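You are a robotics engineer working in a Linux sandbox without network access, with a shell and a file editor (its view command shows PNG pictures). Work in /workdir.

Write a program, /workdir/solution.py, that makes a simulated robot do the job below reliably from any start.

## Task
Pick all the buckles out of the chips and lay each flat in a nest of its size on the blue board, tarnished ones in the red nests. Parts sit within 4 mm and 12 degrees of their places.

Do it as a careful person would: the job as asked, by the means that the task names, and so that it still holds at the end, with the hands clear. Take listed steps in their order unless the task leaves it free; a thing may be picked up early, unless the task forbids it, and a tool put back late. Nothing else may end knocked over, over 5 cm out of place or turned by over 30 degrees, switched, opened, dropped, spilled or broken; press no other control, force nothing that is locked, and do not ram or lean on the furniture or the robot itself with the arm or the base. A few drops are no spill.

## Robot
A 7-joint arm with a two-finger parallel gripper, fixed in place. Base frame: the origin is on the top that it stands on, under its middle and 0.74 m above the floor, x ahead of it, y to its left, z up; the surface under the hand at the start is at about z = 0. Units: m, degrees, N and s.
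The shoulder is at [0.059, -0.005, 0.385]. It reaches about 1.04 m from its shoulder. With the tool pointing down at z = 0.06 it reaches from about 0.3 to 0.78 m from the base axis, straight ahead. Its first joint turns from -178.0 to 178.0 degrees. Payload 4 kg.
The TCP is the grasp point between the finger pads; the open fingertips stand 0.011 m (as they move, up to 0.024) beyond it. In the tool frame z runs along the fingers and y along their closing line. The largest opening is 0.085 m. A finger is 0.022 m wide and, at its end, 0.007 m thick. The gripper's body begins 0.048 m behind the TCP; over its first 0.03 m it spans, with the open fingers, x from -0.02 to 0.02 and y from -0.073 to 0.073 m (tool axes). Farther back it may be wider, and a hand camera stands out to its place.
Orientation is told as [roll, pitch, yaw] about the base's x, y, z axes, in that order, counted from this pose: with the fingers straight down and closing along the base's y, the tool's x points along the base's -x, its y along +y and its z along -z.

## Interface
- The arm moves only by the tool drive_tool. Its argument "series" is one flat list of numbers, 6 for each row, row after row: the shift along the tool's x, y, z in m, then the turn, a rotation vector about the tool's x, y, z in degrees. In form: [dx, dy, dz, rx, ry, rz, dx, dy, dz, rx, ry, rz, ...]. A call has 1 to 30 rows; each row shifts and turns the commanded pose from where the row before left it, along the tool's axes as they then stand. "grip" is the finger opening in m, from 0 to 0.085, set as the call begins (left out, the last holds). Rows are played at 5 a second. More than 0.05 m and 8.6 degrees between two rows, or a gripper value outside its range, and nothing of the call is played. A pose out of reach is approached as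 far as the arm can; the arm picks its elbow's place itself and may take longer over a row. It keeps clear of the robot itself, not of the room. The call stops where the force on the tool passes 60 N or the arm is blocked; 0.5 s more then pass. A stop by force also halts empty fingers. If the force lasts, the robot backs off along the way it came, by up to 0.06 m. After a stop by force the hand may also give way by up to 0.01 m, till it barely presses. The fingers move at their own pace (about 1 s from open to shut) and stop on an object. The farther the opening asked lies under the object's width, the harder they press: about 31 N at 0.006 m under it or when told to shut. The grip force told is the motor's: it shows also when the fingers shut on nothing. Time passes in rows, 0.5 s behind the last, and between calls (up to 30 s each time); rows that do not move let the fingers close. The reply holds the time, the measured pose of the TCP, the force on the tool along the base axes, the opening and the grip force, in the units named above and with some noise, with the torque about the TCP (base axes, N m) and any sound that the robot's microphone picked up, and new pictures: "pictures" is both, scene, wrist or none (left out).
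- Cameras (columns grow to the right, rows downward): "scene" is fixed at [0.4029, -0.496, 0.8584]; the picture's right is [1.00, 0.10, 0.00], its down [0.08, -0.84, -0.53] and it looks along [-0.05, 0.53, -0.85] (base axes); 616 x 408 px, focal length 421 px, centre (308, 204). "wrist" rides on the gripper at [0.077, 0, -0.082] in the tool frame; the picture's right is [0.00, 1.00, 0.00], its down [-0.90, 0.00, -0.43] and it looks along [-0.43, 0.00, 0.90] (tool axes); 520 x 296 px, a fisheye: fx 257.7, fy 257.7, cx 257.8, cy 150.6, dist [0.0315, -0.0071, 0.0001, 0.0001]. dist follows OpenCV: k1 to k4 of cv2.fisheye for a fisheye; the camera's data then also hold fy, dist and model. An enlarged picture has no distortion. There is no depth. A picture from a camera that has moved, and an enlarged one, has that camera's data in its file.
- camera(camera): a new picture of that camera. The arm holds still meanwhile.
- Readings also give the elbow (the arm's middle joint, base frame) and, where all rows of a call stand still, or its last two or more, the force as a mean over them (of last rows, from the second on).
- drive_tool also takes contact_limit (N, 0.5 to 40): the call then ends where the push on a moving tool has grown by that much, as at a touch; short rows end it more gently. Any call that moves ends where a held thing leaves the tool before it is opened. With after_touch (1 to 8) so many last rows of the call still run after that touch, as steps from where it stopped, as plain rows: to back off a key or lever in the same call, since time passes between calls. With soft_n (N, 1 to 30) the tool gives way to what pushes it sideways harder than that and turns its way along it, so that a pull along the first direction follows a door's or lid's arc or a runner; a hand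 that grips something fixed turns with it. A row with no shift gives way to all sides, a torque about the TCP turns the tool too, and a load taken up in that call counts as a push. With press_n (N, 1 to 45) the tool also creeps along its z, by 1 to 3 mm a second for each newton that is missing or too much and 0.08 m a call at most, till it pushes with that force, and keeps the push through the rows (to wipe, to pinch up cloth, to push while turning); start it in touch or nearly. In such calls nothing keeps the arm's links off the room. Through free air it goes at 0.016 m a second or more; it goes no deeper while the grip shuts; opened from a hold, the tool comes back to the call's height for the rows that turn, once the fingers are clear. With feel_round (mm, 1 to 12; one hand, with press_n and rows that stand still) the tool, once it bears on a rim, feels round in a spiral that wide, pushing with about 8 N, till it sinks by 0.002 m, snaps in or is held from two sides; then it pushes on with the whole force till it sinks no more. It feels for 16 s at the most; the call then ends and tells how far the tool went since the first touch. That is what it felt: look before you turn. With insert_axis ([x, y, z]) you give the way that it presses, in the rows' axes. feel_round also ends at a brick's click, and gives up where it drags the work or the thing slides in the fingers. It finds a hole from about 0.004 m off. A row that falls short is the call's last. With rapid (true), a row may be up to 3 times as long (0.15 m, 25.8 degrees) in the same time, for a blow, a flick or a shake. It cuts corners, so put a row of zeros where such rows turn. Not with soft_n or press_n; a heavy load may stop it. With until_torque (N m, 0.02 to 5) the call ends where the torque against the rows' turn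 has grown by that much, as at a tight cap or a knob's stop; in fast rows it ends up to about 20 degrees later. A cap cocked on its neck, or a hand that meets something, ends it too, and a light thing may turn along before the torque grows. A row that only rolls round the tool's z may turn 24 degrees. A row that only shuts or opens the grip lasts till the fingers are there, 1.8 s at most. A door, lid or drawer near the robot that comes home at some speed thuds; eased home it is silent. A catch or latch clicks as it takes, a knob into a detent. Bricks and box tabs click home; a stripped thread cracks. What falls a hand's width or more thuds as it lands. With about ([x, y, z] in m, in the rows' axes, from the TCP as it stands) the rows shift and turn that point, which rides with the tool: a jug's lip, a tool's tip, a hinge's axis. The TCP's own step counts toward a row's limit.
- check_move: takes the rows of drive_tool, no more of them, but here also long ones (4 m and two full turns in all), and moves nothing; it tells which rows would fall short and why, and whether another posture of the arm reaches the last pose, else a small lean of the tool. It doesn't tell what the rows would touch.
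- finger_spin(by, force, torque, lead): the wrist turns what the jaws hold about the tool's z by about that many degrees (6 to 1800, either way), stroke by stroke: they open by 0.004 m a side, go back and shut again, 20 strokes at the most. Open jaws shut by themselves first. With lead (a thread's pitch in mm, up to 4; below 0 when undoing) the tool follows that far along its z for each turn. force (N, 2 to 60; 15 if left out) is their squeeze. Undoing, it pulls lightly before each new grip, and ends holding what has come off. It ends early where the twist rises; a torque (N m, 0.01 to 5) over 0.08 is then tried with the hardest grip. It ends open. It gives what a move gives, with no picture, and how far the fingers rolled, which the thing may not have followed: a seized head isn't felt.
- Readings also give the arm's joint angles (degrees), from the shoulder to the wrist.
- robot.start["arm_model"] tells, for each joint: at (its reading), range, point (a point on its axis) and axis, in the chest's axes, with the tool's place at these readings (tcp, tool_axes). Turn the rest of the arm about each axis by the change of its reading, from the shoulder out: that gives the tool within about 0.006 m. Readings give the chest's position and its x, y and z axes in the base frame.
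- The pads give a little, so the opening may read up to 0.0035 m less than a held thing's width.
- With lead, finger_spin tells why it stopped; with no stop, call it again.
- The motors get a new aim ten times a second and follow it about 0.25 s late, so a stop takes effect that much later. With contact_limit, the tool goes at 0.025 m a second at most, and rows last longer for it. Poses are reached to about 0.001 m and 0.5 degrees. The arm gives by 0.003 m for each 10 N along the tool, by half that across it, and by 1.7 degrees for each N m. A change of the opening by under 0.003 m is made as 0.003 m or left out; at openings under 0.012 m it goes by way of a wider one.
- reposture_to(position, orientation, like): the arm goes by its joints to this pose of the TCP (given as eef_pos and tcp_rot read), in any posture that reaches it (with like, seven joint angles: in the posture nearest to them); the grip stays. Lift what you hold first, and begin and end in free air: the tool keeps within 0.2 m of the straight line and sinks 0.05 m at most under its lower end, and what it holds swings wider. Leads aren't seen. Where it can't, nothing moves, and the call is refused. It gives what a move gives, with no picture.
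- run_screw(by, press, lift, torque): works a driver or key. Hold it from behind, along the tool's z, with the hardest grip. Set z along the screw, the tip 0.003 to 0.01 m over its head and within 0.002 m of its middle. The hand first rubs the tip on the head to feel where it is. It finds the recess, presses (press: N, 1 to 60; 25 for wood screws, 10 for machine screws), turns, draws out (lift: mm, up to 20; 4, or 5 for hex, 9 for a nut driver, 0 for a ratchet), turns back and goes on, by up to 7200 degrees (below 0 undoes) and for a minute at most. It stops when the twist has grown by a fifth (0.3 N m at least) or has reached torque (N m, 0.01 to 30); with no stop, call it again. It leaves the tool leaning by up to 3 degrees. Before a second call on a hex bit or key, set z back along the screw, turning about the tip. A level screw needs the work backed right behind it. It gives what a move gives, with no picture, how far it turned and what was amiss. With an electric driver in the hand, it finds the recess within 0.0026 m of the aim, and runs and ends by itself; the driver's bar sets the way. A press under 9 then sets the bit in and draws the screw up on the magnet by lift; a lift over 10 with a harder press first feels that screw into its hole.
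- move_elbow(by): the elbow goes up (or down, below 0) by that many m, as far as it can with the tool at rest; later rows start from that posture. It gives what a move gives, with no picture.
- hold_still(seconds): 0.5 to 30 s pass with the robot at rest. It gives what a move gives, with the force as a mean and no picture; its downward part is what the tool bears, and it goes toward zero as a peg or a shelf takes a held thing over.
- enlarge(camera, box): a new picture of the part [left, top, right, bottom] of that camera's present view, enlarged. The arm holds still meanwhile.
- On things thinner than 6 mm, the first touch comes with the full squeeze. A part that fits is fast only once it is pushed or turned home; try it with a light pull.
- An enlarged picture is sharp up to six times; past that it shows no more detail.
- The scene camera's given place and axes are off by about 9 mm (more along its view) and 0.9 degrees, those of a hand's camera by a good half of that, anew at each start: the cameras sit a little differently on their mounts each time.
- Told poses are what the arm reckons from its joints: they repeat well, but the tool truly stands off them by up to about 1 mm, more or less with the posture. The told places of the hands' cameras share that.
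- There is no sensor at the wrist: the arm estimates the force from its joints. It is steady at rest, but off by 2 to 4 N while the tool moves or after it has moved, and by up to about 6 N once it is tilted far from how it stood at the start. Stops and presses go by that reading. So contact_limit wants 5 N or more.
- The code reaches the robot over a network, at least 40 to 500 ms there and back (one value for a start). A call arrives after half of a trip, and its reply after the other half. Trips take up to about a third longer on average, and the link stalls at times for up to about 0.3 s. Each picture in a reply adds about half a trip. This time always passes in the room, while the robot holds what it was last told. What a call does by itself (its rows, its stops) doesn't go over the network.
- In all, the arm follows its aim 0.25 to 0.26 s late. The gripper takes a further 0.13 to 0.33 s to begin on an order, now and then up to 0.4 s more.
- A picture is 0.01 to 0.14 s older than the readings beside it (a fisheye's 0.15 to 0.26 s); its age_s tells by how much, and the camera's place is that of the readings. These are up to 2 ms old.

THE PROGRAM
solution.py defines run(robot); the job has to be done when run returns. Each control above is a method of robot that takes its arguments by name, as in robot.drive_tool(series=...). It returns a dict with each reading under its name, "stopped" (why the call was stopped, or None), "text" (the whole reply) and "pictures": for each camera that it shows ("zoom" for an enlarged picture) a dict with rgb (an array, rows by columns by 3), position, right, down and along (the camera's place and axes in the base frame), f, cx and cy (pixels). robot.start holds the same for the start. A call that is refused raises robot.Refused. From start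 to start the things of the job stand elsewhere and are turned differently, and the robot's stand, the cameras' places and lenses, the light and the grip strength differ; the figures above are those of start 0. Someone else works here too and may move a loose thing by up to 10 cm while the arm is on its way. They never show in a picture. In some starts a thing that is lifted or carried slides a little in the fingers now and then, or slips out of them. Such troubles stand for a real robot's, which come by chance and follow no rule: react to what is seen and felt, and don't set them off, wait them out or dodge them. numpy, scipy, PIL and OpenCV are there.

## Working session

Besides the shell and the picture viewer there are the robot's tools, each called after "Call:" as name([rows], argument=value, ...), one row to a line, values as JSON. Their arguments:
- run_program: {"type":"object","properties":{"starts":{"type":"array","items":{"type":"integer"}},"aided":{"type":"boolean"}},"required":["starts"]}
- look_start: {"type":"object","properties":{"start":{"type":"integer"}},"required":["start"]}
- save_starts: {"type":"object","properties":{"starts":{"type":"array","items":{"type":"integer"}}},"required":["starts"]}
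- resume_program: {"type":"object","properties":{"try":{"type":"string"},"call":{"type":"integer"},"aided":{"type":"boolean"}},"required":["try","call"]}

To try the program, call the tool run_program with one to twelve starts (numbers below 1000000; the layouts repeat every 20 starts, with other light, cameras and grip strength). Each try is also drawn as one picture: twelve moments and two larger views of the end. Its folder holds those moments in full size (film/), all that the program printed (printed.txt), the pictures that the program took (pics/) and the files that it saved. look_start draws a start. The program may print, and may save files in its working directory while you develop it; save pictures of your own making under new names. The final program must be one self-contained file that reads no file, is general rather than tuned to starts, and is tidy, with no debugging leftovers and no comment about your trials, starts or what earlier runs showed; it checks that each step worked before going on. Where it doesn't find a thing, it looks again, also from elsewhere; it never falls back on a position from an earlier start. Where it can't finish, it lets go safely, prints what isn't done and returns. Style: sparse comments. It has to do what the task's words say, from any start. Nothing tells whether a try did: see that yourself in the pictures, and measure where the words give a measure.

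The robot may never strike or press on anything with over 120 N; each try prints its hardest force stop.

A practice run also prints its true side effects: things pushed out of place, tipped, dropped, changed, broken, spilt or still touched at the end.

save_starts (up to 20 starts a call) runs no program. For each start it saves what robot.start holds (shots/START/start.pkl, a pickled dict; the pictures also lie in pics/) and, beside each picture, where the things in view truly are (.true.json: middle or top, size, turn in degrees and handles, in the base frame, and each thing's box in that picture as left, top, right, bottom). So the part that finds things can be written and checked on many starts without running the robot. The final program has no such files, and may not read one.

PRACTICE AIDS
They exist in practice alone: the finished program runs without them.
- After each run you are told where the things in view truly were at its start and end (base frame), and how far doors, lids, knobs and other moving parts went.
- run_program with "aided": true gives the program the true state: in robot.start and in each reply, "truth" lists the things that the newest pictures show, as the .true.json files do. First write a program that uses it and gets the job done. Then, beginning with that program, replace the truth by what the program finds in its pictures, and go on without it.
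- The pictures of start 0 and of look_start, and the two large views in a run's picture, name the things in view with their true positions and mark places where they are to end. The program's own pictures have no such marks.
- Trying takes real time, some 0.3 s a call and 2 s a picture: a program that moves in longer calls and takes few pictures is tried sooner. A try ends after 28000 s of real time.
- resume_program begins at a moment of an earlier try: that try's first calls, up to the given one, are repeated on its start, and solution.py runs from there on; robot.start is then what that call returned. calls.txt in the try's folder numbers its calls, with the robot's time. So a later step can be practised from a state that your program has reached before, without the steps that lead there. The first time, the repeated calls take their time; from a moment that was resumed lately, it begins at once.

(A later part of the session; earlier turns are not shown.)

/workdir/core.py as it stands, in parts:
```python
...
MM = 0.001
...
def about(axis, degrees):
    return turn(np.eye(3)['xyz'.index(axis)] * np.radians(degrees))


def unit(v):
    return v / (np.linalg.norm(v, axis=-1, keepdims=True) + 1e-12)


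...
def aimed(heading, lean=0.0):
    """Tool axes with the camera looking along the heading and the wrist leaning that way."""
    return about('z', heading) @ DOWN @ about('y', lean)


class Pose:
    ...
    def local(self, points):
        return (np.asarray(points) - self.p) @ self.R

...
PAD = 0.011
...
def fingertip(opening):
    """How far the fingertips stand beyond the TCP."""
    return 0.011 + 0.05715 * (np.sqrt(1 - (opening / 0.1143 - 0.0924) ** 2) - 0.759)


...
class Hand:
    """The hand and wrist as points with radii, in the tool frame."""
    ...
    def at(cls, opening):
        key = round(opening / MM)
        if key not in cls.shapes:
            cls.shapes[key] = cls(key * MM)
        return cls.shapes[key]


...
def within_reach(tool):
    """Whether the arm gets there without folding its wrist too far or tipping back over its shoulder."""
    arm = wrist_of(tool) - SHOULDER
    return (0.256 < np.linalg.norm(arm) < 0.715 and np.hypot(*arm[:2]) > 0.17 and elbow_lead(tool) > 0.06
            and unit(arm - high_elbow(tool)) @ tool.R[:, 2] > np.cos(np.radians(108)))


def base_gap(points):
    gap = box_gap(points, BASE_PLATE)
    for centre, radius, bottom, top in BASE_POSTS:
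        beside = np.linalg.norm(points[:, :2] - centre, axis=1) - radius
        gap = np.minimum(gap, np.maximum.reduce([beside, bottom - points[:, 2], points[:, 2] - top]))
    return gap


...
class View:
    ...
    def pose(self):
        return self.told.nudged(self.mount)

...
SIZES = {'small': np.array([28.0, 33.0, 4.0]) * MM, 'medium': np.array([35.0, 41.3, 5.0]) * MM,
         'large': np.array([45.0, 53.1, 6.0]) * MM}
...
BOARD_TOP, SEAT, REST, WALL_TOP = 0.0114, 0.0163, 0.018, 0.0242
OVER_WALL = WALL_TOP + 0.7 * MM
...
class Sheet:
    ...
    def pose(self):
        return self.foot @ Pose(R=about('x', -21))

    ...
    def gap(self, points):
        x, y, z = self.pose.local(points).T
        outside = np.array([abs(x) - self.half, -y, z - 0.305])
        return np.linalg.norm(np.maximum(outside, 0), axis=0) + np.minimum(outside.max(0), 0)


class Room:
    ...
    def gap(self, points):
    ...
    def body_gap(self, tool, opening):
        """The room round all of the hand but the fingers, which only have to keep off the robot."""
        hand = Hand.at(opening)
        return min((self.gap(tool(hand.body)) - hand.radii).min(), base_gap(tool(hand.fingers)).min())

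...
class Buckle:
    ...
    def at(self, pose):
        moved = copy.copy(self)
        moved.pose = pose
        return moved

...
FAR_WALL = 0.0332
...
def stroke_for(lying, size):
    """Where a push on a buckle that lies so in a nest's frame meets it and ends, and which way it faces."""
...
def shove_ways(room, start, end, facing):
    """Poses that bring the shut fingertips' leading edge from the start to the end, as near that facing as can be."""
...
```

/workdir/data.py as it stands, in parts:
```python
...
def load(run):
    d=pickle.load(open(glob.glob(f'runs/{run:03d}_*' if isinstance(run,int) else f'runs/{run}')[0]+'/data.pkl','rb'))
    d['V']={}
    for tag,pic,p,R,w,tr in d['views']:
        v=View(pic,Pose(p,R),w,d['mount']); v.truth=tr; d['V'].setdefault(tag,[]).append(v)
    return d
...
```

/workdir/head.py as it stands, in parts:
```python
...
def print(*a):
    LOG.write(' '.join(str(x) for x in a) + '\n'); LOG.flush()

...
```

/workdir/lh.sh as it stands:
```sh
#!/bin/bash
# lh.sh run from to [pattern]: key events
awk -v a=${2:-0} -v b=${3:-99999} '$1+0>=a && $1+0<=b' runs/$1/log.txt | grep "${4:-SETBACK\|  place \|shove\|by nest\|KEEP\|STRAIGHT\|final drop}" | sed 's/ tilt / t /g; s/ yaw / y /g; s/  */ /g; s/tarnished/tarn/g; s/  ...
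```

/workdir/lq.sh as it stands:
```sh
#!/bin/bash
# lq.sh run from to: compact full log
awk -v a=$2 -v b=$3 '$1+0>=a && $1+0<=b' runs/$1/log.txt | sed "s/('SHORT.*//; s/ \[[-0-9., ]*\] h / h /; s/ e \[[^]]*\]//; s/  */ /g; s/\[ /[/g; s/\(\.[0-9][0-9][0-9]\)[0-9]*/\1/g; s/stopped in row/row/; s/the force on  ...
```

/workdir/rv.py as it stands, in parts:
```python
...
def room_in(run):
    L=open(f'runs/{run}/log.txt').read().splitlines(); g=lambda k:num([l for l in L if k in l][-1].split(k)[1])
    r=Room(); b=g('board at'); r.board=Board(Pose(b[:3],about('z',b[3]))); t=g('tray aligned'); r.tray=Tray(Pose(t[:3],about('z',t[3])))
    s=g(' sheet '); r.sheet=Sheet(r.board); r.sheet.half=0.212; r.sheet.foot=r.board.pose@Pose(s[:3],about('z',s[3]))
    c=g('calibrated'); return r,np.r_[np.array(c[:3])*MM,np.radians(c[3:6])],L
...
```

```bash
cd /workdir && grep -n 'soft lift' runs/024_start226/log.txt runs/024_start246/log.txt | cut -c1-150 | head -40; W=170 ./lh.sh 024_start226 1500 3000 'HANDLE\|DRAG\|SETBACK\|  grip \|closed' | head -80
```

```text
runs/024_start226/log.txt:434: 889   soft lift [0.5 0.2 0.6] None
runs/024_start226/log.txt:510:1069   soft lift [-0.3 -0.5 -0. ] None
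runs/024_start226/log.txt:595:1240   soft lift [ 0.1 -0.1 -0. ] None
runs/024_start226/log.txt:676:1398   soft lift [ 0.7 -0.7  0.5] None
runs/024_start226/log.txt:769:1574   soft lift [-0.2  0.4  0.4] None
runs/024_start226/log.txt:879:1787   soft lift [-0.9 -1.  -2.1] None
runs/024_start226/log.txt:1064:2032   soft lift [-0.6 -0.1 -0.1] None
runs/024_start226/log.txt:1311:2314   soft lift [ -1.2  -1.4 -13.9] None
runs/024_start226/log.txt:1333:2345   soft lift [ -2.9   1.3 -16.1] stopped in row 4: the held thing left the tool; the commanded pose is now the meas
runs/024_start226/log.txt:1356:2380   soft lift [ -1.    0.7 -14.9] stopped in row 4: the held thing left the tool; the commanded pose is now the meas
runs/024_start226/log.txt:1380:2414   soft lift [ -1.3   0.6 -13.9] None
runs/024_start226/log.txt:1400:2443   soft lift [ -0.5  -0.3 -10.8] stopped in row 4: the held thing left the tool; the commanded pose is now the meas
runs/024_start226/log.txt:1425:2481   soft lift [ -1.1   2.5 -12.7] None
runs/024_start226/log.txt:1451:2517   soft lift [ 0.6  1.3 -9. ] stopped in row 4: the held thing left the tool; the commanded pose is now the measure
runs/024_start226/log.txt:1513:2595   soft lift [-0.   0.3 -9.6] stopped in row 4: the held thing left the tool; the commanded pose is now the measure
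runs/024_start226/log.txt:1536:2625   soft lift [ -1.4  -1.5 -16.4] None
runs/024_start226/log.txt:1560:2656   soft lift [-0.4  0.9 -0.9] None
runs/024_start246/log.txt:429: 936   soft lift [-0.2  0.6  0.1] None
runs/024_start246/log.txt:508:1119   soft lift [ 0.2 -0.3  0.5] None
runs/024_start246/log.txt:587:1286   soft lift [-0.2 -0.3  0.3] None
runs/024_start246/log.txt:666:1449   soft lift [ 0.1  0.1 -0.1] None
runs/024_start246/log.txt:796:1771   soft lift [-0.1 -0.2  0.7] None
runs/024_start246/log.txt:885:1950   soft lift [ 0.2 -0.9 -0.6] None
runs/024_start246/log.txt:1184:2926   soft lift [-0.3  0.1  0. ] None
1525 grip <grip h 0 lean -28 along 4.1 sink 4.5 bite 2.9 span 5.0> for None
1536 closed 39.2 of 33.2 high 3.0 0.5
1537 SETBACK the fingers missed
1539 HANDLE <small [480.7 240.2 15.2] y 150.9 t 30.8 s 0.49 c 0.18 b -0.03> open 4
1560 grip <grip h 0 lean -33 along -4.1 sink 4.5 bite 2.9 span 7.3> for None
1571 closed 33.2 of 33.2 high 0.3 9.1
1606 HANDLE <small [623.5 -6.2 2] y 45.0 t 0.0 s 0.57 c 0.11> open 4
1624 grip <grip h 90 lean 62 along 4.1 sink 2.0 bite 2.5 span 5.0> for [-108 -94]
1636 closed 28.1 of 28.0 high 0.1 25.0
1664 SETBACK the arm fell short
1683 HANDLE <small [347.1 348.5 18] y -13.4 t 61.7 s 0.88> open 4
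1711 grip <grip h 90 lean 3 along 0.0 sink 2.0 bite 3.6 span 21.3> for None
1727 closed 25.2 of 28.0 high 1.5 0.9
1728 SETBACK the fingers missed
1733 HANDLE <tarn [321.2 240.3 19.4] y -123.2 t 9.7 s 0.42 c 0.14 b 0.10> open 4
1745 grip <grip h 90 lean 4 along 0.0 sink 2.0 bite 3.7 span 21.3> for None
1757 closed 25.2 of 28.0 high 2.5 2.7
1758 SETBACK the fingers missed
1760 HANDLE <small [347.5 354.5 16.3] y -50.6 t 5.4 s 0.93> open 4
1774 grip <grip h 90 lean 27 along -6.2 sink 3.0 bite 3.0 span 6.7> for None
1785 closed 28.1 of 28.0 high 1.8 8.9
1817 HANDLE <small [623.5 -6.2 2] y 45.0 t 0.0 s 0.86> open 4
1829 grip <grip h 90 lean 62 along 4.1 sink 2.0 bite 2.5 span 5.0> for [-108 -94]
1840 closed 28.1 of 28.0 high -0.2 24.5
1878 HANDLE <small [-24.2 200.7 25.8] y -0.2 t 0.8 s 0.86> open 4
1901 HANDLE <small [-24.2 187.9 25.1] y -0.2 t 16.6 s 0.79> open 4
1933 HANDLE <small [-24.2 187.9 25.1] y -0.2 t 16.6 s 0.73 b -0.03> open 4
1963 HANDLE <small [-24.3 177.8 23.9] y -0.2 t 12.8 s 0.64 b -0.15> open 4
1984 HANDLE <small [-24.3 171.7 20] y -0.2 t 0.0 s 0.78 b -0.21> open 4
1991 HANDLE <small [589.9 361.7 10] y -57.1 t 28.6 s 0.45 c 0.23> open 3
2001 grip <grip ROUGH h 300 lean 0 along -3.3 sink 6.7 bite 2.4 span 4.5> for None
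2007 closed 40.8 of 34.4 high 3.9 1.0
2008 SETBACK the fingers missed
2010 HANDLE <tarn [317.9 240.6 16.7] y -110.5 t 3.7 s 0.72 b 0.11> open 3
2022 grip <grip h 180 lean 15 along 4.1 sink 3.0 bite 3.2 span 10.1> for None
2030 closed 33.2 of 33.2 high 0.4 10.0
2068 HANDLE <tarn [413.5 -5.6 2] y -15.0 t 0.0 s 0.66 b 0.11> open 3
2088 grip <grip h 90 lean 35 along 0.0 sink 2.0 bite 2.5 span 5.0> for [108 -94]
2098 closed 28.1 of 28.0 high 0.4 24.5
2111 HANDLE <tarn [192.3 171.1 20] y -0.2 t 0.0 s 0.61 b 0.11> open 3
2115 HANDLE <small [590.4 360.3 10] y -58.5 t 24.3 s 0.80> open 2
2122 grip <grip ROUGH h 300 lean 25 along 0.0 sink 6.8 bite 1.5 span 1.7> for None
2133 closed 28.4 of 34.5 high 0.9 0.3
2135 SETBACK the fingers missed
2138 HANDLE <small [589.7 360.4 10.2] y -58.3 t 24.0 s 0.89> open 2
2145 grip <grip ROUGH h 270 lean 0 along -6.6 sink 7.7 bite 2.6 span 15.7> for None
2152 closed 32.0 of 25.9 high 10.1 0.4
2152 SETBACK the fingers missed
2153 HANDLE <small [588 362.4 11.2] y -48.5 t 27.9 s 0.82> open 2
2159 DRAG push_ways [587 362 12] [-45 -45 0] lean 0.0 turn 90
2178 SETBACK the buckle has to be shifted first
2178 HANDLE <small [586.1 361.2 11.8] y -48.3 t 28.0 s 0.81> open 2
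2190 grip <grip h 180 lean 42 along 4.1 sink 2.0 bite 1.1 span 1.7> for None
2196 closed 39.6 of 33.2 high 2.7 1.2
2196 SETBACK the fingers missed
2198 HANDLE <small [588.8 362 11.1] y -47.7 t 26.9 s 0.77> open 2
2206 grip <grip ROUGH h 270 lean 0 along -3.3 sink 7.6 bite 2.7 span 19.0> for None
2211 closed 32.4 of 26.1 high 9.9 0.1
2211 SETBACK the fingers missed
2212 HANDLE <small [588 362.1 11.4] y -47.7 t 26.7 s 0.80> open 2
2219 grip <grip ROUGH h 270 lean 0 along -13.2 sink 7.4 bite 2.5 span 9.0> for None
2225 closed 32.4 of 26.2 high 9.9 0.1
2225 SETBACK the fingers missed
2226 HANDLE <small [588.1 361.9 11] y -47.5 t 26.4 s 0.81> open 2
2234 grip <grip h 0 lean 3 along -12.4 sink 3.0 bite 3.1 span 5.6> for None
2241 closed 39.6 of 33.2 high 4.2 2.3
2241 SETBACK the fingers missed
2244 HANDLE <small [588.4 361.9 11.5] y -47.4 t 27.4 s 0.79> open 2
2250 DRAG push_ways [588 362 11] [-45 -45 0] lean 0.0 turn 90
2272 SETBACK the buckle has to be shifted first
2272 HANDLE <small [586.6 360.5 11.4] y -47.9 t 27.0 s 0.76> open 2
2285 grip <grip h 180 lean 40 along 4.1 sink 2.0 bite 1.2 span 1.7> for None
2292 closed 39.6 of 33.2 high 2.7 0.6
2293 SETBACK the fingers missed
2296 HANDLE <small [589.5 361 10.7] y -47.1 t 25.1 s 0.79> open 2
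2302 grip <grip ROUGH h 210 lean 0 along 6.6 sink 7.3 bite 3.6 span 6.7> for None
2312 closed 37.2 of 37.1 high 1.0 9.9
2316 SETBACK row 4: the held thing left the tool; the commanded pose is now the measured one
2323 HANDLE <small [592.8 358.3 11.8] y -62.4 t 10.7 s 0.42> open 2
2334 grip <grip ROUGH h 315 lean 0 along -6.6 sink 2.7 bite 2.9 span 6.7> for None
```

```bash
cd /workdir && sed -n '1305,1562p' runs/024_start226/log.txt | grep -B2 -A2 'soft lift' | sed "s/('SHORT.*//; s/ \[[-0-9., ]*\] h / h /; s/ q \[[^]]*\]//; s/  */ /g; s/\[ /[/g" | cut -c1-130; grep -h 'seen' runs/024_start226/log.txt | awk '$1>2290 && $1<2700' | sed 's/  */ /g' | cut -c1-150
```

```text
2312 closed 37.2 of 37.1 high 1.0 9.9
2314 at [0.5815 0.3613 0.0326] h 129 F [6.5, 0.0, -17.2] w 0.0372 9.9 e [0. 0. 0.] the arm fell short 
2314 soft lift [-1.2 -1.4 -13.9] None
2316 at [0.584 0.3656 0.0742] h 128 F [1.9, -0.8, 1.4] w 0.0332 0.1 e [1.3 2.9 20.2] stopped in row 4: the held thing left the too
2316 SETBACK stopped in row 4: the held thing left the tool; the commanded pose is now the measured one
--
2344 closed 35.2 of 37.6 high 2.4 4.1
2345 at [0.591 0.3661 0.0305] h 218 F [-0.5, -1.2, 2.1] w 0.034 0.4 e [0. 0. 0.] stopped in row 4: the held thing left the tool; t
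2345 soft lift [-2.9 1.3 -16.1] stopped in row 4: the held thing left the tool; the commanded pose is now the measured one
2346 at [0.5941 0.3647 0.0618] h 218 F [0.6, 1.0, -0.7] w 0.034 0.1 e [0.2 -0.1 7.7] the buckle has slipped out 
2346 SETBACK the buckle has slipped out
--
2378 closed 36.0 of 37.6 high 2.5 5.3
2380 at [0.5928 0.37 0.0314] h 36 F [-2.2, -1.2, 3.0] w 0.0344 0.7 e [0. 0. 0.] stopped in row 4: the held thing left the tool; th
2380 soft lift [-1. 0.7 -14.9] stopped in row 4: the held thing left the tool; the commanded pose is now the measured one
2381 at [0.5938 0.3699 0.0605] h 36 F [0.3, 1.8, 0.0] w 0.0344 0.0 e [0. 0.6 6.7] the buckle has slipped out 
2381 SETBACK the buckle has slipped out
--
2412 closed 37.6 of 37.6 high -0.1 9.7
2414 at [0.578 0.3625 0.0328] h 125 F [8.6, 4.8, -20.4] w 0.0376 10.2 e [-1.9 0.8 2.9] the arm fell short 
2414 soft lift [-1.3 0.6 -13.9] None
2416 at [0.5806 0.3607 0.0734] h 125 F [0.8, 1.0, -0.5] w 0.0344 0.1 e [1.3 -1.2 19.2] stopped in row 4: the held thing left the t
2416 SETBACK stopped in row 4: the held thing left the tool; the commanded pose is now the measured one
--
2442 closed 37.2 of 37.6 high 0.5 8.8
2443 at [0.5917 0.3678 0.0361] h 34 F [-1.6, 1.4, 0.7] w 0.034 0.1 e [-0.2 -0.1 4.8] stopped in row 4: the held thing left the too
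2443 soft lift [-0.5 -0.3 -10.8] stopped in row 4: the held thing left the tool; the commanded pose is now the measured one
2444 at [0.5928 0.3682 0.0621] h 33 F [-1.1, -4.0, 1.0] w 0.034 0.0 e [0.6 0.1 7.7] the buckle has slipped out 
2444 SETBACK the buckle has slipped out
--
2479 closed 37.6 of 37.6 high 1.1 9.5
2481 at [0.5802 0.3614 0.0336] h 302 F [8.5, 10.0, -21.9] w 0.0376 9.5 e [-1.3 1.1 2.4] the arm fell short 
2481 soft lift [-1.1 2.5 -12.7] None
2482 at [0.5795 0.3618 0.035 ] h 302 F [1.7, -0.8, -1.2] w 0.0376 9.5 e [0. 0. 0.] stopped in row 4: the held thing left the tool;
2482 SETBACK stopped in row 4: the held thing left the tool; the commanded pose is now the measured one
--
2511 closed 37.2 of 37.6 high 0.0 7.8
2517 at [0.5912 0.3688 0.0373] h 212 F [-0.3, -1.5, 1.8] w 0.0344 0.0 e [0.7 1.5 3. ] stopped in row 4: the held thing left the to
2517 soft lift [0.6 1.3 -9. ] stopped in row 4: the held thing left the tool; the commanded pose is now the measured one
2518 at [0.5902 0.3675 0.0616] h 212 F [1.7, -1.3, -2.5] w 0.0344 0.0 e [-0.4 0. 7.8] the buckle has slipped out 
2518 SETBACK the buckle has slipped out
--
2595 closed 37.2 of 37.6 high 0.2 8.0
2595 at [0.59 0.3676 0.0372] h 212 F [-1.4, -0.5, 0.9] w 0.0344 0.0 e [-0.3 0.1 2.3] stopped in row 4: the held thing left the too
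2595 soft lift [-0. 0.3 -9.6] stopped in row 4: the held thing left the tool; the commanded pose is now the measured one
2596 at [0.5898 0.367 0.062 ] h 212 F [-0.8, -1.0, -0.1] w 0.0344 0.1 e [-0.2 -0.3 7.7] the buckle has slipped out 
2596 SETBACK the buckle has slipped out
--
2623 closed 38.0 of 37.7 high 0.6 9.8
2625 at [0.5767 0.362 0.0299] h 106 F [2.3, -1.3, -17.1] w 0.038 9.5 e [0. 0. 0.] the arm fell short 
2625 soft lift [-1.4 -1.5 -16.4] None
2626 at [0.5808 0.3663 0.0761] h 106 F [-1.5, 0.4, 2.6] w 0.0348 0.0 e [2.7 2.8 22.3] stopped in row 4: the held thing left the to
2626 SETBACK stopped in row 4: the held thing left the tool; the commanded pose is now the measured one
--
2655 closed 37.6 of 37.6 high -0.5 10.8
2656 at [0.588 0.3544 0.0459] h 294 F [-2.5, -0.6, -1.4] w 0.0372 10.3 e [-0.4 0.9 -0.9] 
2656 soft lift [-0.4 0.9 -0.9] None
2657 at [0.5882 0.3526 0.0621] h 294 F [0.1, 1.0, -0.7] w 0.0372 10.0 e [-0.2 -0.9 0.3] 
2660 at [0.5696 0.3219 0.0587] h 277 F [0.3, -2.1, 1.9] w 0.0372 9.8 e [0.2 -0.1 0.3] 
2299 seen <small [589.2 361. 10.6] yaw -46.9 tilt 24.6 s 0.79 c 0.00 b 0.02> 0.79 | true smal [590. 361. 11.] yaw -47.0 tilt 26
2329 seen <small [592.5 358.4 6.2] yaw -62.9 tilt 1.8 s 0.62 c 0.00 b 0.02> 0.62 | true smal [593. 358. 6.] yaw -63.0 tilt 0
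2361 seen <small [591.1 359.1 5.7] yaw -64.3 tilt 4.1 s 0.66 c 0.02 b 0.01> 0.66 | true smal [592. 360. 6.] yaw -64.0 tilt 0
2393 seen <small [589.1 359.2 6.4] yaw -65.4 tilt 2.8 s 0.45 c 0.01 b 0.01> 0.45 | true smal [590. 359. 6.] yaw -65.0 tilt 0
2397 seen <small [589.1 359.2 6. ] yaw -65.2 tilt 0.4 s 0.47 c 0.01 b 0.00> 0.47 | true smal [590. 359. 6.] yaw -65.0 tilt 0
2428 seen <small [588.6 358.5 6.5] yaw -66.8 tilt 1.6 s 0.60 c 0.02 b 0.00> 0.6 | true smal [589. 359. 6.] yaw -66.0 tilt 0
2457 seen <small [586.8 357.8 6.6] yaw -68.5 tilt 1.9 s 0.54 c 0.05 b 0.01> 0.54 | true smal [587. 358. 6.] yaw -68.0 tilt 0
2463 seen <small [586.7 357.9 4.6] yaw -68.0 tilt 1.8 s 0.51 c 0.03 b 0.00> 0.51 | true smal [587. 358. 6.] yaw -68.0 tilt 0
2496 seen <small [588.1 358.7 5.9] yaw -68.4 tilt 4.4 s 0.65 c 0.05 b -0.00> 0.65 | true smal [588. 358. 6.] yaw -68.0 tilt 0
2530 seen <small [586.2 357.2 5.8] yaw -69.3 tilt 4.6 s 0.60 c 0.05 b 0.02> 0.6 | true smal [587. 358. 6.] yaw -69.0 tilt 0
2534 seen <small [586.3 357.3 5.4] yaw -69.3 tilt 2.6 s 0.57 c 0.07 b 0.02> 0.57 | true smal [587. 358. 6.] yaw -69.0 tilt 0
2552 seen <small [586.1 357.8 5.8] yaw -69.1 tilt 1.5 s 0.59 c 0.09 b 0.01> 0.59 | true smal [587. 358. 6.] yaw -69.0 tilt 0
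2557 seen <small [586.1 357.8 6.5] yaw -69.2 tilt 1.1 s 0.57 c 0.10 b 0.00> 0.57 | true smal [587. 358. 6.] yaw -69.0 tilt 0
2582 seen <small [587.1 358.4 6.1] yaw -68.7 tilt 0.6 s 0.62 c 0.11 b 0.02> 0.62 | true smal [587. 358. 6.] yaw -68.0 tilt 0
2609 seen <small [586.3 357.3 5.7] yaw -68.9 tilt 4.8 s 0.64 c 0.05 b 0.02> 0.64 | true smal [587. 358. 6.] yaw -69.0 tilt 0
2637 seen <small [588.7 354. 6.9] yaw -77.2 tilt 3.2 s 0.64 c 0.02 b -0.00> 0.64 | true smal [589. 354. 6.] yaw -77.0 tilt 0
2673 seen <small [413.5 -6.5 1.7] yaw -176.5 tilt 1.9 s 0.89 c 0.00 b 0.02> 0.89 | true smal [414. -6. 2.] yaw -176.0 tilt 0
```

```bash
cd /workdir && W=150 ./lh.sh 024_start246 2150 3000 'HANDLE\|seen\|DRAG\|SETBACK\|  grip \|closed\|option' | awk '!/option/ || !(p++%3)' | head -70; grep -h 'stopped in row' runs/024_start226/log.txt | grep -v 'held thing' | head -3 | cut -c1-400
```

```text
2158 seen <small [48.7 196.9 26.3] y 2.7 t 2.1 s 0.73> guessed 0.3 | true smal [49 197 26] y 2.0 t 1
2190 HANDLE <small [49 187.9 25.1] y 0.0 t 16.6 s 0.73> open 3
2209 seen <small [48.8 187.4 25] y -0.8 t 16.8 s 0.88> guessed 0.87 | true smal [49 187 25] y -1.0 t 17
2239 SETBACK the buckle has to be shifted first
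2262 HANDLE <small [48.8 187.4 25] y -0.8 t 16.8 s 0.88> open 3
2269 seen <small [49.3 188.1 25.6] y -0.4 t 15.9 s 0.67 b -0.19> guessed 0.67 | true smal [49 187 25] y -1.0 t 17
2296 SETBACK the buckle has to be shifted first
2296 HANDLE <small [49.3 188.1 25.6] y -0.4 t 15.9 s 0.67 b -0.19> open 3
2322 seen <small [49.4 188.1 25.7] y -0.5 t 16.4 s 0.81 b -0.16> guessed 0.8 | true smal [49 187 25] y -1.0 t 17
2355 SETBACK the buckle has to be shifted first
2355 HANDLE <small [463.2 217.5 13.4] y 133.7 t 22.2 s 0.69> open 3
2386 seen <small [463.3 218.5 12.5] y 133.6 t 22.7 s 0.71> 0.71 | true smal [463 219 13] y 135.0 t 22
2387 option 10.1 risk 0.13 of 1070
2391 grip <grip ROUGH h 225 lean 0 along 6.6 sink 9.3 bite 3.2 span 5.6> for None
2408 closed 29.6 of 35.6 high 0.8 0.5
2409 SETBACK the fingers missed
2411 HANDLE <small [463.3 218.5 12.5] y 133.6 t 22.7 s 0.71> open 3
2417 seen <small [460.8 218.3 16.1] y 118.9 t 33.0 s 0.46 c 0.06 b -0.03> 0.46 | true smal [461 219 15] y 122.0 t 33
2426 seen <small [461.7 218.7 13.6] y 118.2 t 33.2 s 0.54 c 0.03> 0.54 | true smal [461 219 15] y 122.0 t 33
2436 grip <grip ROUGH h 330 lean 0 along -9.9 sink 4.5 bite 4.3 span 5.0> for None
2446 closed 44.3 of 37.7 high 9.2 0.1
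2448 SETBACK the fingers missed
2452 HANDLE <small [461.7 218.7 13.6] y 118.2 t 33.2 s 0.54 c 0.03> open 3
2460 seen <small [461.4 218.8 14.5] y 114.8 t 32.6 s 0.54 c 0.07 b -0.04> 0.54 | true smal [461 219 15] y 119.0 t 33
2474 seen <small [461.4 219 15.2] y 115.3 t 32.2 s 0.43 c 0.07 b -0.03> 0.43 | true smal [461 219 15] y 119.0 t 33
2485 DRAG push_ways [462 219 15] [-11 20 0] lean 0.0 turn 0
2488 SETBACK row 6: the force on the tool changed by as much as was asked; the commanded pose now lies
2489 HANDLE <small [461.4 219 15.2] y 115.3 t 32.2 s 0.43 c 0.07 b -0.03> open 3
2494 seen <small [461.4 219.2 15.5] y 114.8 t 33.0 s 0.60 c 0.07> 0.6 | true smal [461 220 15] y 119.0 t 33
2499 grip <grip ROUGH h 0 lean 0 along -6.6 sink -0.7 bite 2.2 span 1.7> for None
2518 closed 27.3 of 33.6 high 0.5 0.0
2520 SETBACK the fingers missed
2522 HANDLE <small [49.4 188.1 25.7] y -0.5 t 16.4 s 0.81 b -0.16> open 3
2531 seen <small [49.5 187.3 25.4] y -1.5 t 15.9 s 0.59 b -0.13> guessed 0.58 | true smal [49 187 25] y -1.0 t 17
2538 seen <small [49.3 187.4 25.3] y -1.0 t 15.7 s 0.60 b -0.17> guessed 0.45 | true smal [49 187 25] y -1.0 t 17
2571 SETBACK the buckle has to be shifted first
2571 HANDLE <small [49.3 187.4 25.3] y -1.0 t 15.7 s 0.60 b -0.17> open 3
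2599 seen <small [48.9 188.2 25.3] y -0.9 t 15.5 s 0.82 b -0.20> guessed 0.81 | true smal [49 187 25] y -1.0 t 17
2630 SETBACK the buckle has to be shifted first
2630 HANDLE <small [48.9 188.2 25.3] y -0.9 t 15.5 s 0.82 b -0.20> open 3
2654 seen <small [49.2 187.4 25.2] y -1.4 t 15.7 s 0.67 b -0.16> guessed 0.69 | true smal [49 187 25] y -1.0 t 17
2684 SETBACK the buckle has to be shifted first
2684 HANDLE <small [49.2 187.4 25.2] y -1.4 t 15.7 s 0.67 b -0.16> open 3
2710 seen <small [49.1 187.2 24.9] y -1.6 t 15.5 s 0.65 b -0.14> guessed 0.67 | true smal [49 187 25] y -1.0 t 17
2737 SETBACK the buckle has to be shifted first
2737 HANDLE <small [49.1 187.2 24.9] y -1.6 t 15.5 s 0.65 b -0.14> open 3
2763 seen <small [48.7 188.5 25.6] y -1.3 t 15.9 s 0.70 b -0.18> guessed 0.7 | true smal [49 187 25] y -1.0 t 17
2789 SETBACK the buckle has to be shifted first
2789 HANDLE <small [48.7 188.5 25.6] y -1.3 t 15.9 s 0.70 b -0.18> open 3
2814 seen <small [48.6 188.6 25.7] y -1.4 t 15.8 s 0.75 b -0.16> guessed 0.74 | true smal [49 187 25] y -1.0 t 17
2843 SETBACK the buckle has to be shifted first
2843 HANDLE <small [461.4 219.2 15.5] y 114.8 t 33.0 s 0.60 c 0.07> open 3
2871 seen <small [463.4 221.8 14] y 108.9 t 30.0 s 0.64 c 0.03> 0.64 | true smal [463 222 14] y 111.0 t 30
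2873 option 11.6 risk 0.22 of 1049
2879 grip <grip ROUGH h 75 lean 25 along -3.3 sink 10.2 bite 2.3 span 2.8> for None
2891 closed 22.1 of 28.8 high 0.2 0.7
2893 SETBACK the fingers missed
2895 HANDLE <small [463.4 221.8 14] y 108.9 t 30.0 s 0.64 c 0.03> open 3
2899 seen <small [460.8 222.2 14.3] y 95.7 t 38.3 s 0.48 c 0.20> 0.48 | true smal [460 222 14] y 95.0 t 41
2905 seen <small [460.8 222.2 14.1] y 95.6 t 39.0 s 0.54 c 0.16> 0.54 | true smal [460 222 14] y 95.0 t 40
2913 grip <grip ROUGH h 0 lean 25 along -6.6 sink 0.9 bite 3.6 span 3.9> for None
2924 closed 32.8 of 33.2 high 0.1 4.9
2950 HANDLE <small [625.2 -4.3 2] y 45.0 t 0.0 s 0.54 c 0.16> open 3
2955 seen <small [625.1 -4.8 2.1] y 45.2 t 0.9 s 0.87> 0.87 | true smal [625 -4 2] y 45.0 t 0
2964 grip <grip h 90 lean 44 along 6.2 sink 2.0 bite 2.3 span 4.5> for [-108 -94]
2976 closed 27.9 of 28.0 high -0.1 13.6
1898     at [-0.0241  0.2254  0.0432] [0.0, 61.4, 89.8] h 350 q [ 86  79 -22  86  10  79 159] F [0.7, -1.6, 1.0] w 0.0 23.8 e [-0.3 -2.5 -0.3] stopped in row 10: the force on the tool changed by as much as was asked; the commanded pose now lies on the row's line, as far along as the 
2152     at [0.592  0.3662 0.0379] [-0.4, -0.3, -138.4] h 187 q [ 41  70  17  57 -20  56  18] F [-2.7, -1.7, 2.9] w 0.032 0.4 e [-0.8 -0.6 -3.2] stopped in row 9: the force on the tool changed by as much as was asked; the commanded pose now lies on the row's line, as far along as the  
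2162     at [0.6079 0.3823 0.0366] [0.2, -0.2, -44.9] h 280 q [34 72 -3 50  4 58 98] F [-0.1, 0.3, 2.2] w 0.0 24.3 e [0. 0. 0.] stopped in row 7: the force on the tool changed by as much as was asked; the commanded pose now lies on the row's line, as far along as the  
```

```bash
cd /workdir && cat t53.py; python3 t53.py 024_start246 472,360,6 2150 3000 0.04
```

```text
from rv import *
import sys
run=sys.argv[1]; p=np.array([float(x) for x in sys.argv[2].split(',')])*MM; t0,t1=int(sys.argv[3]),int(sys.argv[4]); half=float(sys.argv[5]) if len(sys.argv)>5 else 0.04
ims=[]
for r,v in views_in(run,t0,t1):
    px=v.project(p[None])[0]
    if not v.inside(px,20): continue
    h=v.f*half/np.linalg.norm(p-v.pose.p)
    im=cv2.warpAffine(np.clip(v.rgb,0,255).astype(np.uint8),np.array([[150/h,0,150-px[0]*150/h],[0,150/h,150-px[1]*150/h]]),(300,300),flags=cv2.INTER_CUBIC)[...,::-1].copy()
    cv2.putText(im,f'{v.name} t{v.t}',(2,12),0,0.45,(0,255,255),1); ims.append(im)
ims=ims[:: max(1,len(ims)//12+(len(ims)%12>0))][:12]
while len(ims)%4: ims.append(ims[0]*0)
cv2.imwrite('v/a.png',np.vstack([np.hstack(ims[i:i+4]) for i in range(0,len(ims),4)]))Traceback (most recent call last):
  File "/workdir/t53.py", line 13, in <module>
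    cv2.imwrite('v/a.png',np.vstack([np.hstack(ims[i:i+4]) for i in range(0,len(ims),4)]))
                          ~~~~~~~~~^^^^^^^^^^^^^^^^^^^^^^^^^^^^^^^^^^^^^^^^^^^^^^^^^^^^^^
    return _nx.concatenate(arrs, 0, dtype=dtype, casting=casting)
           ~~~~~~~~~~~~~~~^^^^^^^^^^^^^^^^^^^^^^^^^^^^^^^^^^^^^^^
ValueError: need at least one array to concatenate
```

```bash
cd /workdir && Q=1 W=190 ./lq.sh 024_start246 2156 2300 | head -70; grep -h 'calibrated\|board at\|sheet' runs/024_start246/log.txt runs/024_start226/log.txt
```

```text
2158 seen <small [48.7 196.9 26.3] yaw 2.7 tilt 2.1 s 0.73 c 0.00 b -0.02> guessed 0.3 | true smal [49. 197. 26.] yaw 2.0 tilt 1
2158 by nest [-36. -94.] [0.4 24.8 5.6] 2.8 2.1 | TRUE [-0. 25.3 6. ] yaw 2 tilt 1 z [0.024, 0.028]
2164 at [0.133 0.220 0.165] h 204 q [15 38 -48 135 18 30 -1] 
2167 at [0.083 0.252 0.130] h 256 q [47 48 -52 126 46 46 26] 
2170 at [0.031 0.286 0.096] h 322 q [68 73 -60 104 53 83 90] 
2173 elbow 0.127 to 0.005 [95 53 -11 105 18 58 126] 1513.7 None
2174 at [0.027 0.284 0.089] h 340 q [95 61 -17 96 22 71 141] 
2175 at [0.028 0.273 0.080] h 358 q [94 71 -20 87 23 84 157] 
2176 at [0.029 0.269 0.075] h 370 q [92 78 -26 80 28 94 165] 
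2178 elbow 0.026 to 0.015 [96 76 -20 81 23 92 170] 1518.8 None
2178 shove [1.3 41.2] to [2. 32.7] low 22.0 lean 63.0 skew 27 gap 0.5
2180 at [0.045 0.236 0.048] h 371 q [90 80 -26 86 29 87 164] 
2182 at [0.045 0.237 0.042] h 371 q [91 81 -26 85 30 87 164] 
2183 at [0.045 0.236 0.042] h 371 q [90 81 -26 85 30 87 164] 
2184 at [0.044 0.237 0.043 ] h 371 q [90 80 -26 86 30 87 163] 
2187 at [0.046 0.223 0.042] h 370 q [90 80 -26 88 30 85 162] 
2187 stroke 0.1 to -0.2 left 0.6 F 7.0 
2188 at [0.046 0.225 0.043] h 370 q [90 80 -26 88 30 86 162] 
2190 at [0.028 0.269 0.076] h 370 q [92 78 -28 80 28 95 165] 
2190 HANDLE <small [49. 187.9 25.1] yaw 0.0 tilt 16.6 s 0.73 c 0.00 b -0.02> open 3
2192 check: row 11, 12, 13, 14, 15, 16, 17, 18, 19, 20, 21, 22, 23, 24, 25, 26, 27, 28, 29, 30 (row 11: the arm would meet the robot's body; short by 0.004 m and 7.0 degree
2195 at [0.042 0.274 0.081 ] h 355 q [90 68 -24 92 28 79 149] 
2196 elbow 0.022 to 0.002 [100 65 -8 92 16 75 161] 1535.1 None
2197 at [0.054 0.279 0.085] h 340 q [99 56 -3 103 14 59 148] 
2200 at [0.120 0.210 0.142] h 314 q [88 42 7 119 4 52 132] 
2202 at [0.133 0.193 0.137] h 251 q [76 37 22 130 -26 42 99] 
2205 at [0.144 0.176 0.134] h 191 q [60 46 36 133 -48 57 64] 
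2207 at [0.152 0.164 0.132] h 148 q [50 61 44 127 -51 76 29] 
2209 seen <small [48.8 187.4 25. ] yaw -0.8 tilt 16.8 s 0.88 c 0.00 b -0.02> guessed 0.87 | true smal [49. 187. 25.] yaw -1.0 tilt 17
2209 by nest [-36. -94.] [0. 15.3 4.5] -0.8 16.8 | TRUE [-0. 15.3 5. ] yaw -1 tilt 17 z [0.018, 0.031]
2239 SETBACK the buckle has to be shifted first
2262 elbow 0.059 to 0.006 [31 52 16 127 -40 59 11] 1577.7 None
2262 HANDLE <small [48.8 187.4 25. ] yaw -0.8 tilt 16.8 s 0.88 c 0.00 b -0.02> open 3
2265 at [0.083 0.249 0.153] h 166 q [80 42 6 114 -13 58 -2] 
2266 at [0.077 0.256 0.155] h 169 q [82 43 5 111 -10 61 -2] 
2269 seen <small [49.3 188.1 25.6] yaw -0.4 tilt 15.9 s 0.67 c 0.00 b -0.19> guessed 0.67 | true smal [49. 187. 25.] yaw -1.0 tilt 17
2269 by nest [-36. -94.] [0. 16.4 5.2] -0.4 15.9 | TRUE [-0. 15.3 5. ] yaw -1 tilt 17 z [0.018, 0.031]
2296 SETBACK the buckle has to be shifted first
2296 HANDLE <small [49.3 188.1 25.6] yaw -0.4 tilt 15.9 s 0.67 c 0.00 b -0.19> open 3
  47 calibrated [-4.09 -2.41  6.05] [ 0.1  -0.11 -0.  ] miss [0.27, 0.22, 0.12, 0.21]
  48 calibrated [-4.04 -2.35  6.07] [ 0.12 -0.12 -0.  ] miss [0.27, 0.22, 0.12, 0.22]
  48 board at [0.0851 0.2656 0.    ] 0.01
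  65 sheet [0.11  0.156 0.   ] 2.0
  43 calibrated [-0.04  0.61 -6.1 ] [-0.5  -0.34 -0.62] miss [0.45, 0.43, 0.13, 0.19]
  46 calibrated [-0.02  0.62 -6.1 ] [-0.5  -0.35 -0.62] miss [0.46, 0.43, 0.12, 0.19]
  46 board at [0.0843 0.2654 0.    ] -0.16
  62 sheet [0.17  0.161 0.   ] 2.0
```

```bash
cd /workdir && cat rv.py | head -40; python3 build.py core; cat > t61.py <<'E'
from rv import *
room=room_in('024_start246')
nest=room.board.nests[1]
seat=room.board.pose@nest.seat
lying=Pose(np.array([0,15.3,4.5])*MM, about('z',-0.8)@about('x',16.8))
(_, length, thickness)=SIZES['small']
contact, goal, facing = stroke_for(lying, 'small')
print(contact, goal, facing, room.sheet.foot.p, room.sheet.foot.yaw)
beyond = contact[1] > FAR_WALL + 1.5 * MM
low, back = REST + thickness if beyond else OVER_WALL, unit((contact - goal) * (1, 1, 0))
run_up = 0.005 + 0.5 * max(seat(contact)[2] - low - 0.002, 0)
start = np.r_[seat(contact + run_up * back)[:2], low + 0.6 * MM * (not beyond)]
ends = [np.r_[seat(goal + spare * MM * back)[:2], low] for spare in (0, 2, 3, 4, 5)]
for end in ends:
    print(end, len(list(shove_ways(room,start,end,facing))))
    res=[]
    for skew, lean in itertools.product(range(-60, 61, 3), (45, 50, 55, 58, 61, 63, 65, 66, 67, 68)):
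        R = aimed(room.board.pose.yaw + 90 + skew, lean)
        lead = R @ (0.003 - PAD, 0.0045 * np.clip((skew - facing) / 6, -1, 1), fingertip(0))
        lead[2] = R[2] @ (-PAD, 0, fingertip(0))
        first, last = Pose(start - lead, R), Pose(end - lead, R)
        hand=Hand.at(0)
        res.append((round(min(room.body_gap(first,0),room.body_gap(last,0))/MM,1),skew,lean,within_reach(last),round((base_gap(last(hand.body))-hand.radii).min()/MM,1),round((room.sheet.gap(first(hand.body))-hand.radii).min()/MM,1)))
    print(sorted(res)[::-1][:6])
E
python3 t61.py
```

```text
"""views of a run, rebuilt from its pictures and log"""
import json,glob,re
from data import *
num=lambda s:[float(x) for x in re.findall(r'-?\d+\.?\d*(?:e-?\d+)?',s)]
def room_in(run):
    L=open(f'runs/{run}/log.txt').read().splitlines(); g=lambda k:num([l for l in L if k in l][-1].split(k)[1])
    r=Room(); b=g('board at'); r.board=Board(Pose(b[:3],about('z',b[3]))); t=g('tray aligned'); r.tray=Tray(Pose(t[:3],about('z',t[3])))
    s=g(' sheet '); r.sheet=Sheet(r.board); r.sheet.half=0.212; r.sheet.foot=r.board.pose@Pose(s[:3],about('z',s[3]))
    c=g('calibrated'); return r,np.r_[np.array(c[:3])*MM,np.radians(c[3:6])],L
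def views_in(run,t0=0,t1=1e9,want=lambda v:True):
    r,mount,L=room_in(run); T=[]
    for l in L:
        if '    at [' in l:
            n=num(l.split(' at ')[1]); T.append((int(l.split()[0]),Pose(n[:3],Rotation.from_euler('xyz',n[3:6],degrees=True).as_matrix()@DOWN),num(l.split(' w ')[1])[0]))
    C=np.array([t[1](CAMERA.p) for t in T]); at=0; gains=None
    W=[]
    for f in sorted(glob.glob(f'runs/{run}/pics/*_wrist.json'))[1:4]:
        p=json.load(open(f)); p['rgb']=cv2.imread(f[:-4]+'png')[:,:,::-1]; W.append(View(p))
    gains=r.tray.gains(W)
    for f in sorted(glob.glob(f'runs/{run}/pics/*_zoom.json'),key=lambda f:int(f.split('/')[-1].split('_')[0])):
        p=json.load(open(f)); d=np.linalg.norm(C[at:]-p['position'],axis=1); k=np.nonzero(d<0.002)[0]
        if not len(k): continue
        at+=k[0]
        if not t0<=T[at][0]<=t1: continue
        p['rgb']=cv2.imread(f[:-4]+'png')[:,:,::-1]; v=View(p,T[at][1],T[at][2],mount,gains); v.t=T[at][0]; v.name=f.split('/')[-1][:-5]
        if want(v): yield r,v
def aim(v,z): e=v.pose.p; a=v.pose.R@np.r_[(v.size/2-v.centre)/v.f,1]; return e+a*(z-e[2])/a[2]Traceback (most recent call last):
  File "/workdir/t61.py", line 3, in <module>
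    nest=room.board.nests[1]
         ^^^^^^^^^^
AttributeError: 'tuple' object has no attribute 'board'
```

```bash
cd /workdir && sed -i "s/^room=room_in('024_start246')/import sys\nroom=room_in(sys.argv[1])[0]/" t61.py && python3 t61.py 024_start246; python3 t61.py 024_start226 | tail -4;  grep -h ' sheet \|board at' runs/02[34]_start{203,206,216,223,226,236,246}/log.txt
```

```text
[-0.0003054   0.03109423  0.00926902] [-0.00050389  0.02259423  0.        ] 0 [0.19507277 0.4216192  0.        ] 2.01
[0.04850856 0.19423784 0.0249    ] 0
[(-5.4, 0, 45, True, -5.4, 18.8), (-5.5, 30, 68, True, -5.5, 17.3), (-5.5, 27, 68, True, -5.5, 4.4), (-5.5, -9, 50, True, -3.8, -5.5), (-6.1, 24, 65, True, -4.8, -6.1), (-6.3, 30, 67, True, -6.3, 18.2)]
[0.0485549  0.19623731 0.0249    ] 0
[(-3.8, 27, 68, True, -3.8, 4.4), (-4.2, 0, 45, True, -4.2, 18.8), (-4.3, -12, 50, True, -4.3, -2.9), (-4.4, 24, 63, True, -4.4, -3.8), (-4.4, 3, 45, True, -4.4, 18.7), (-4.4, -3, 45, True, -4.4, 19.4)]
[0.04857808 0.19723704 0.0249    ] 0
[(-2.8, 27, 68, True, -2.8, 4.4), (-3.3, -12, 50, True, -3.3, -2.9), (-3.6, 27, 67, True, -3.6, 5.5), (-3.8, 24, 63, True, -3.4, -3.8), (-4.2, 6, 45, True, -4.2, 18.9), (-4.2, 3, 45, True, -4.2, 18.7)]
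[0.04860125 0.19823677 0.0249    ] 0
[(-1.8, 27, 68, True, -1.8, 4.4), (-2.6, 27, 67, True, -2.6, 5.5), (-2.9, -12, 50, True, -2.9, -2.9), (-3.3, 27, 66, True, -3.3, 6.8), (-3.8, 24, 63, True, -2.4, -3.8), (-4.0, 24, 61, True, -4.0, -1.9)]
[0.04862442 0.1992365  0.0249    ] 0
[(-0.8, 27, 68, True, -0.8, 4.4), (-1.6, 27, 67, True, -1.6, 5.5), (-2.3, 27, 66, True, -2.3, 6.8), (-2.9, -12, 50, True, -2.9, -2.9), (-3.0, 24, 61, True, -3.0, -1.9), (-3.1, 27, 65, True, -3.1, 7.5)]
[0.04760154 0.19814536 0.0249    ] 11
[(5.3, 15, 66, True, 5.3, 9.8), (4.5, 18, 66, True, 4.5, 22.5), (4.5, 15, 65, True, 4.5, 10.1), (3.8, 21, 67, True, 4.0, 34.7), (3.8, 18, 67, True, 5.3, 21.9), (3.8, 15, 67, True, 6.1, 9.0)]
[0.04762767 0.19914502 0.0249    ] 11
[(5.8, 15, 66, True, 6.1, 9.8), (5.2, 15, 65, True, 5.2, 10.1), (5.1, 18, 66, True, 5.1, 22.5), (4.3, 18, 65, True, 4.3, 23.3), (4.2, 21, 66, True, 4.2, 35.4), (3.8, 21, 67, True, 5.0, 34.7)]
  35 board at [0.085  0.2659 0.    ] 0.09
  51 sheet [0.172 0.165 0.   ] 0.6
  34 board at [0.0855 0.2652 0.    ] 0.06
  47 sheet [0.17 0.16 0.  ] 2.0
  53 board at [0.0849 0.2659 0.    ] -0.16
  71 sheet [0.172 0.166 0.   ] 0.6
  46 board at [0.0843 0.2654 0.    ] -0.16
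  62 sheet [0.17  0.161 0.   ] 2.0
  58 board at [0.0837 0.2664 0.    ] -0.01
  81 sheet [0.173 0.171 0.   ] 0.0
  48 board at [0.0851 0.2656 0.    ] 0.01
  65 sheet [0.11  0.156 0.   ] 2.0grep: runs/02[34]_start216/log.txt: No such file or directory
```

```bash
cd /workdir && ls runs/024_start246 | head -20; cat lf.py | head -30; ls shots | tr '\n' ' '; grep -h ' sheet ' runs/02[234]_*/log.txt | cut -c6-50 | tr '\n' ';'
```

```text
calls.txt
film
film.png
log.txt
pics
printed.txt
solution.py
views
import sys,re
# when the leaflet's truth moved
0 1 10 11 12 13 14 15 16 17 18 19 2 3 4 5 6 7 8 9 sheet [0.095 0.156 0.   ] 2.9;sheet [0.195 0.161 0.   ] 2.3;sheet [0.169 0.17  0.   ] 0.0;sheet [0.174 0.165 0.   ] 0.6;sheet [0.228 0.163 0.   ] 0.0;sheet [0.17  0.161 0.   ] 2.3;sheet [0.177 0.171 0.   ] 0.0;sheet [0.177 0.171 0.   ] 0.0;sheet [0.17  0.171 0.   ] 0.0;sheet [0.147 0.158 0.   ] 2.3;sheet [0.172 0.171 0.   ] 0.0;sheet [0.18 0.16 0.  ] 1.4;sheet [0.195 0.161 0.   ] 2.3;sheet [0.168 0.171 0.   ] 0.0;sheet [0.172 0.165 0.   ] 0.6;sheet [0.228 0.163 0.   ] 0.0;sheet [0.178 0.17  0.   ] 0.0;sheet [0.17 0.16 0.  ] 2.0;sheet [0.177 0.171 0.   ] 0.0;sheet [0.177 0.171 0.   ] 0.0;sheet [0.177 0.171 0.   ] 0.0;sheet [0.146 0.158 0.   ] 2.3;sheet [0.182 0.158 0.   ] 2.0;sheet [0.097 0.156 0.   ] 2.3;sheet [0.195 0.16  0.   ] 2.3;sheet [0.169 0.17  0.   ] 0.0;sheet [0.172 0.166 0.   ] 0.6;sheet [0.23  0.161 0.   ] 0.0;sheet [0.177 0.171 0.   ] 0.0;sheet [0.17  0.161 0.   ] 2.0;sheet [0.178 0.171 0.   ] 0.0;sheet [0.178 0.171 0.   ] 0.0;sheet [0.147 0.158 0.   ] 2.3;sheet [0.173 0.171 0.   ] 0.0;sheet [0.11  0.156 0.   ] 2.0;
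```

```bash
cd /workdir && cat > t62.py <<'E'
from data import *
import json,glob
B={'A':(0.1775,0.1987,-45),'B':(0.248,0.1985,-45),'C':(0.141,0.304,-45),'D':(0.086,0.266,0),'E':(0.178,0.269,-45),'F':(0.315,0.115,-90)}
L=dict(zip(range(20),'ABCDEEDEBABBBCEFDABB'))
for s in range(20):
    f=glob.glob(f'shots/{s}/**/*scene*.true.json',recursive=True)
    t=json.load(open(f[0])); t=t if isinstance(t,list) else t.get('things',t)
    k=[k for k in t if 'leaf' in k['name']]
    b=B[L[s]]; P=Pose((b[0],b[1],0),about('z',b[2]))
    for k in k: print(s,L[s],P.local(k['centre']).round(3),round(k['yaw']-b[2],1),k.get('size'),k.get('tilt'))
E
python3 t62.py; grep -H ' sheet ' runs/024_*/log.txt | sed 's/.log.txt://' 
```

```text
runs/024_start220  88 sheet [0.097 0.156 0.   ] 2.3
runs/024_start221  64 sheet [0.195 0.16  0.   ] 2.3
runs/024_start222  91 sheet [0.169 0.17  0.   ] 0.0
runs/024_start223  71 sheet [0.172 0.166 0.   ] 0.6
runs/024_start224  92 sheet [0.23  0.161 0.   ] 0.0
runs/024_start225  93 sheet [0.177 0.171 0.   ] 0.0
runs/024_start226  62 sheet [0.17  0.161 0.   ] 2.0
runs/024_start228  71 sheet [0.178 0.171 0.   ] 0.0
runs/024_start229  86 sheet [0.178 0.171 0.   ] 0.0
runs/024_start235  80 sheet [0.147 0.158 0.   ] 2.3
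runs/024_start236  81 sheet [0.173 0.171 0.   ] 0.0
runs/024_start246  65 sheet [0.11  0.156 0.   ] 2.0
```

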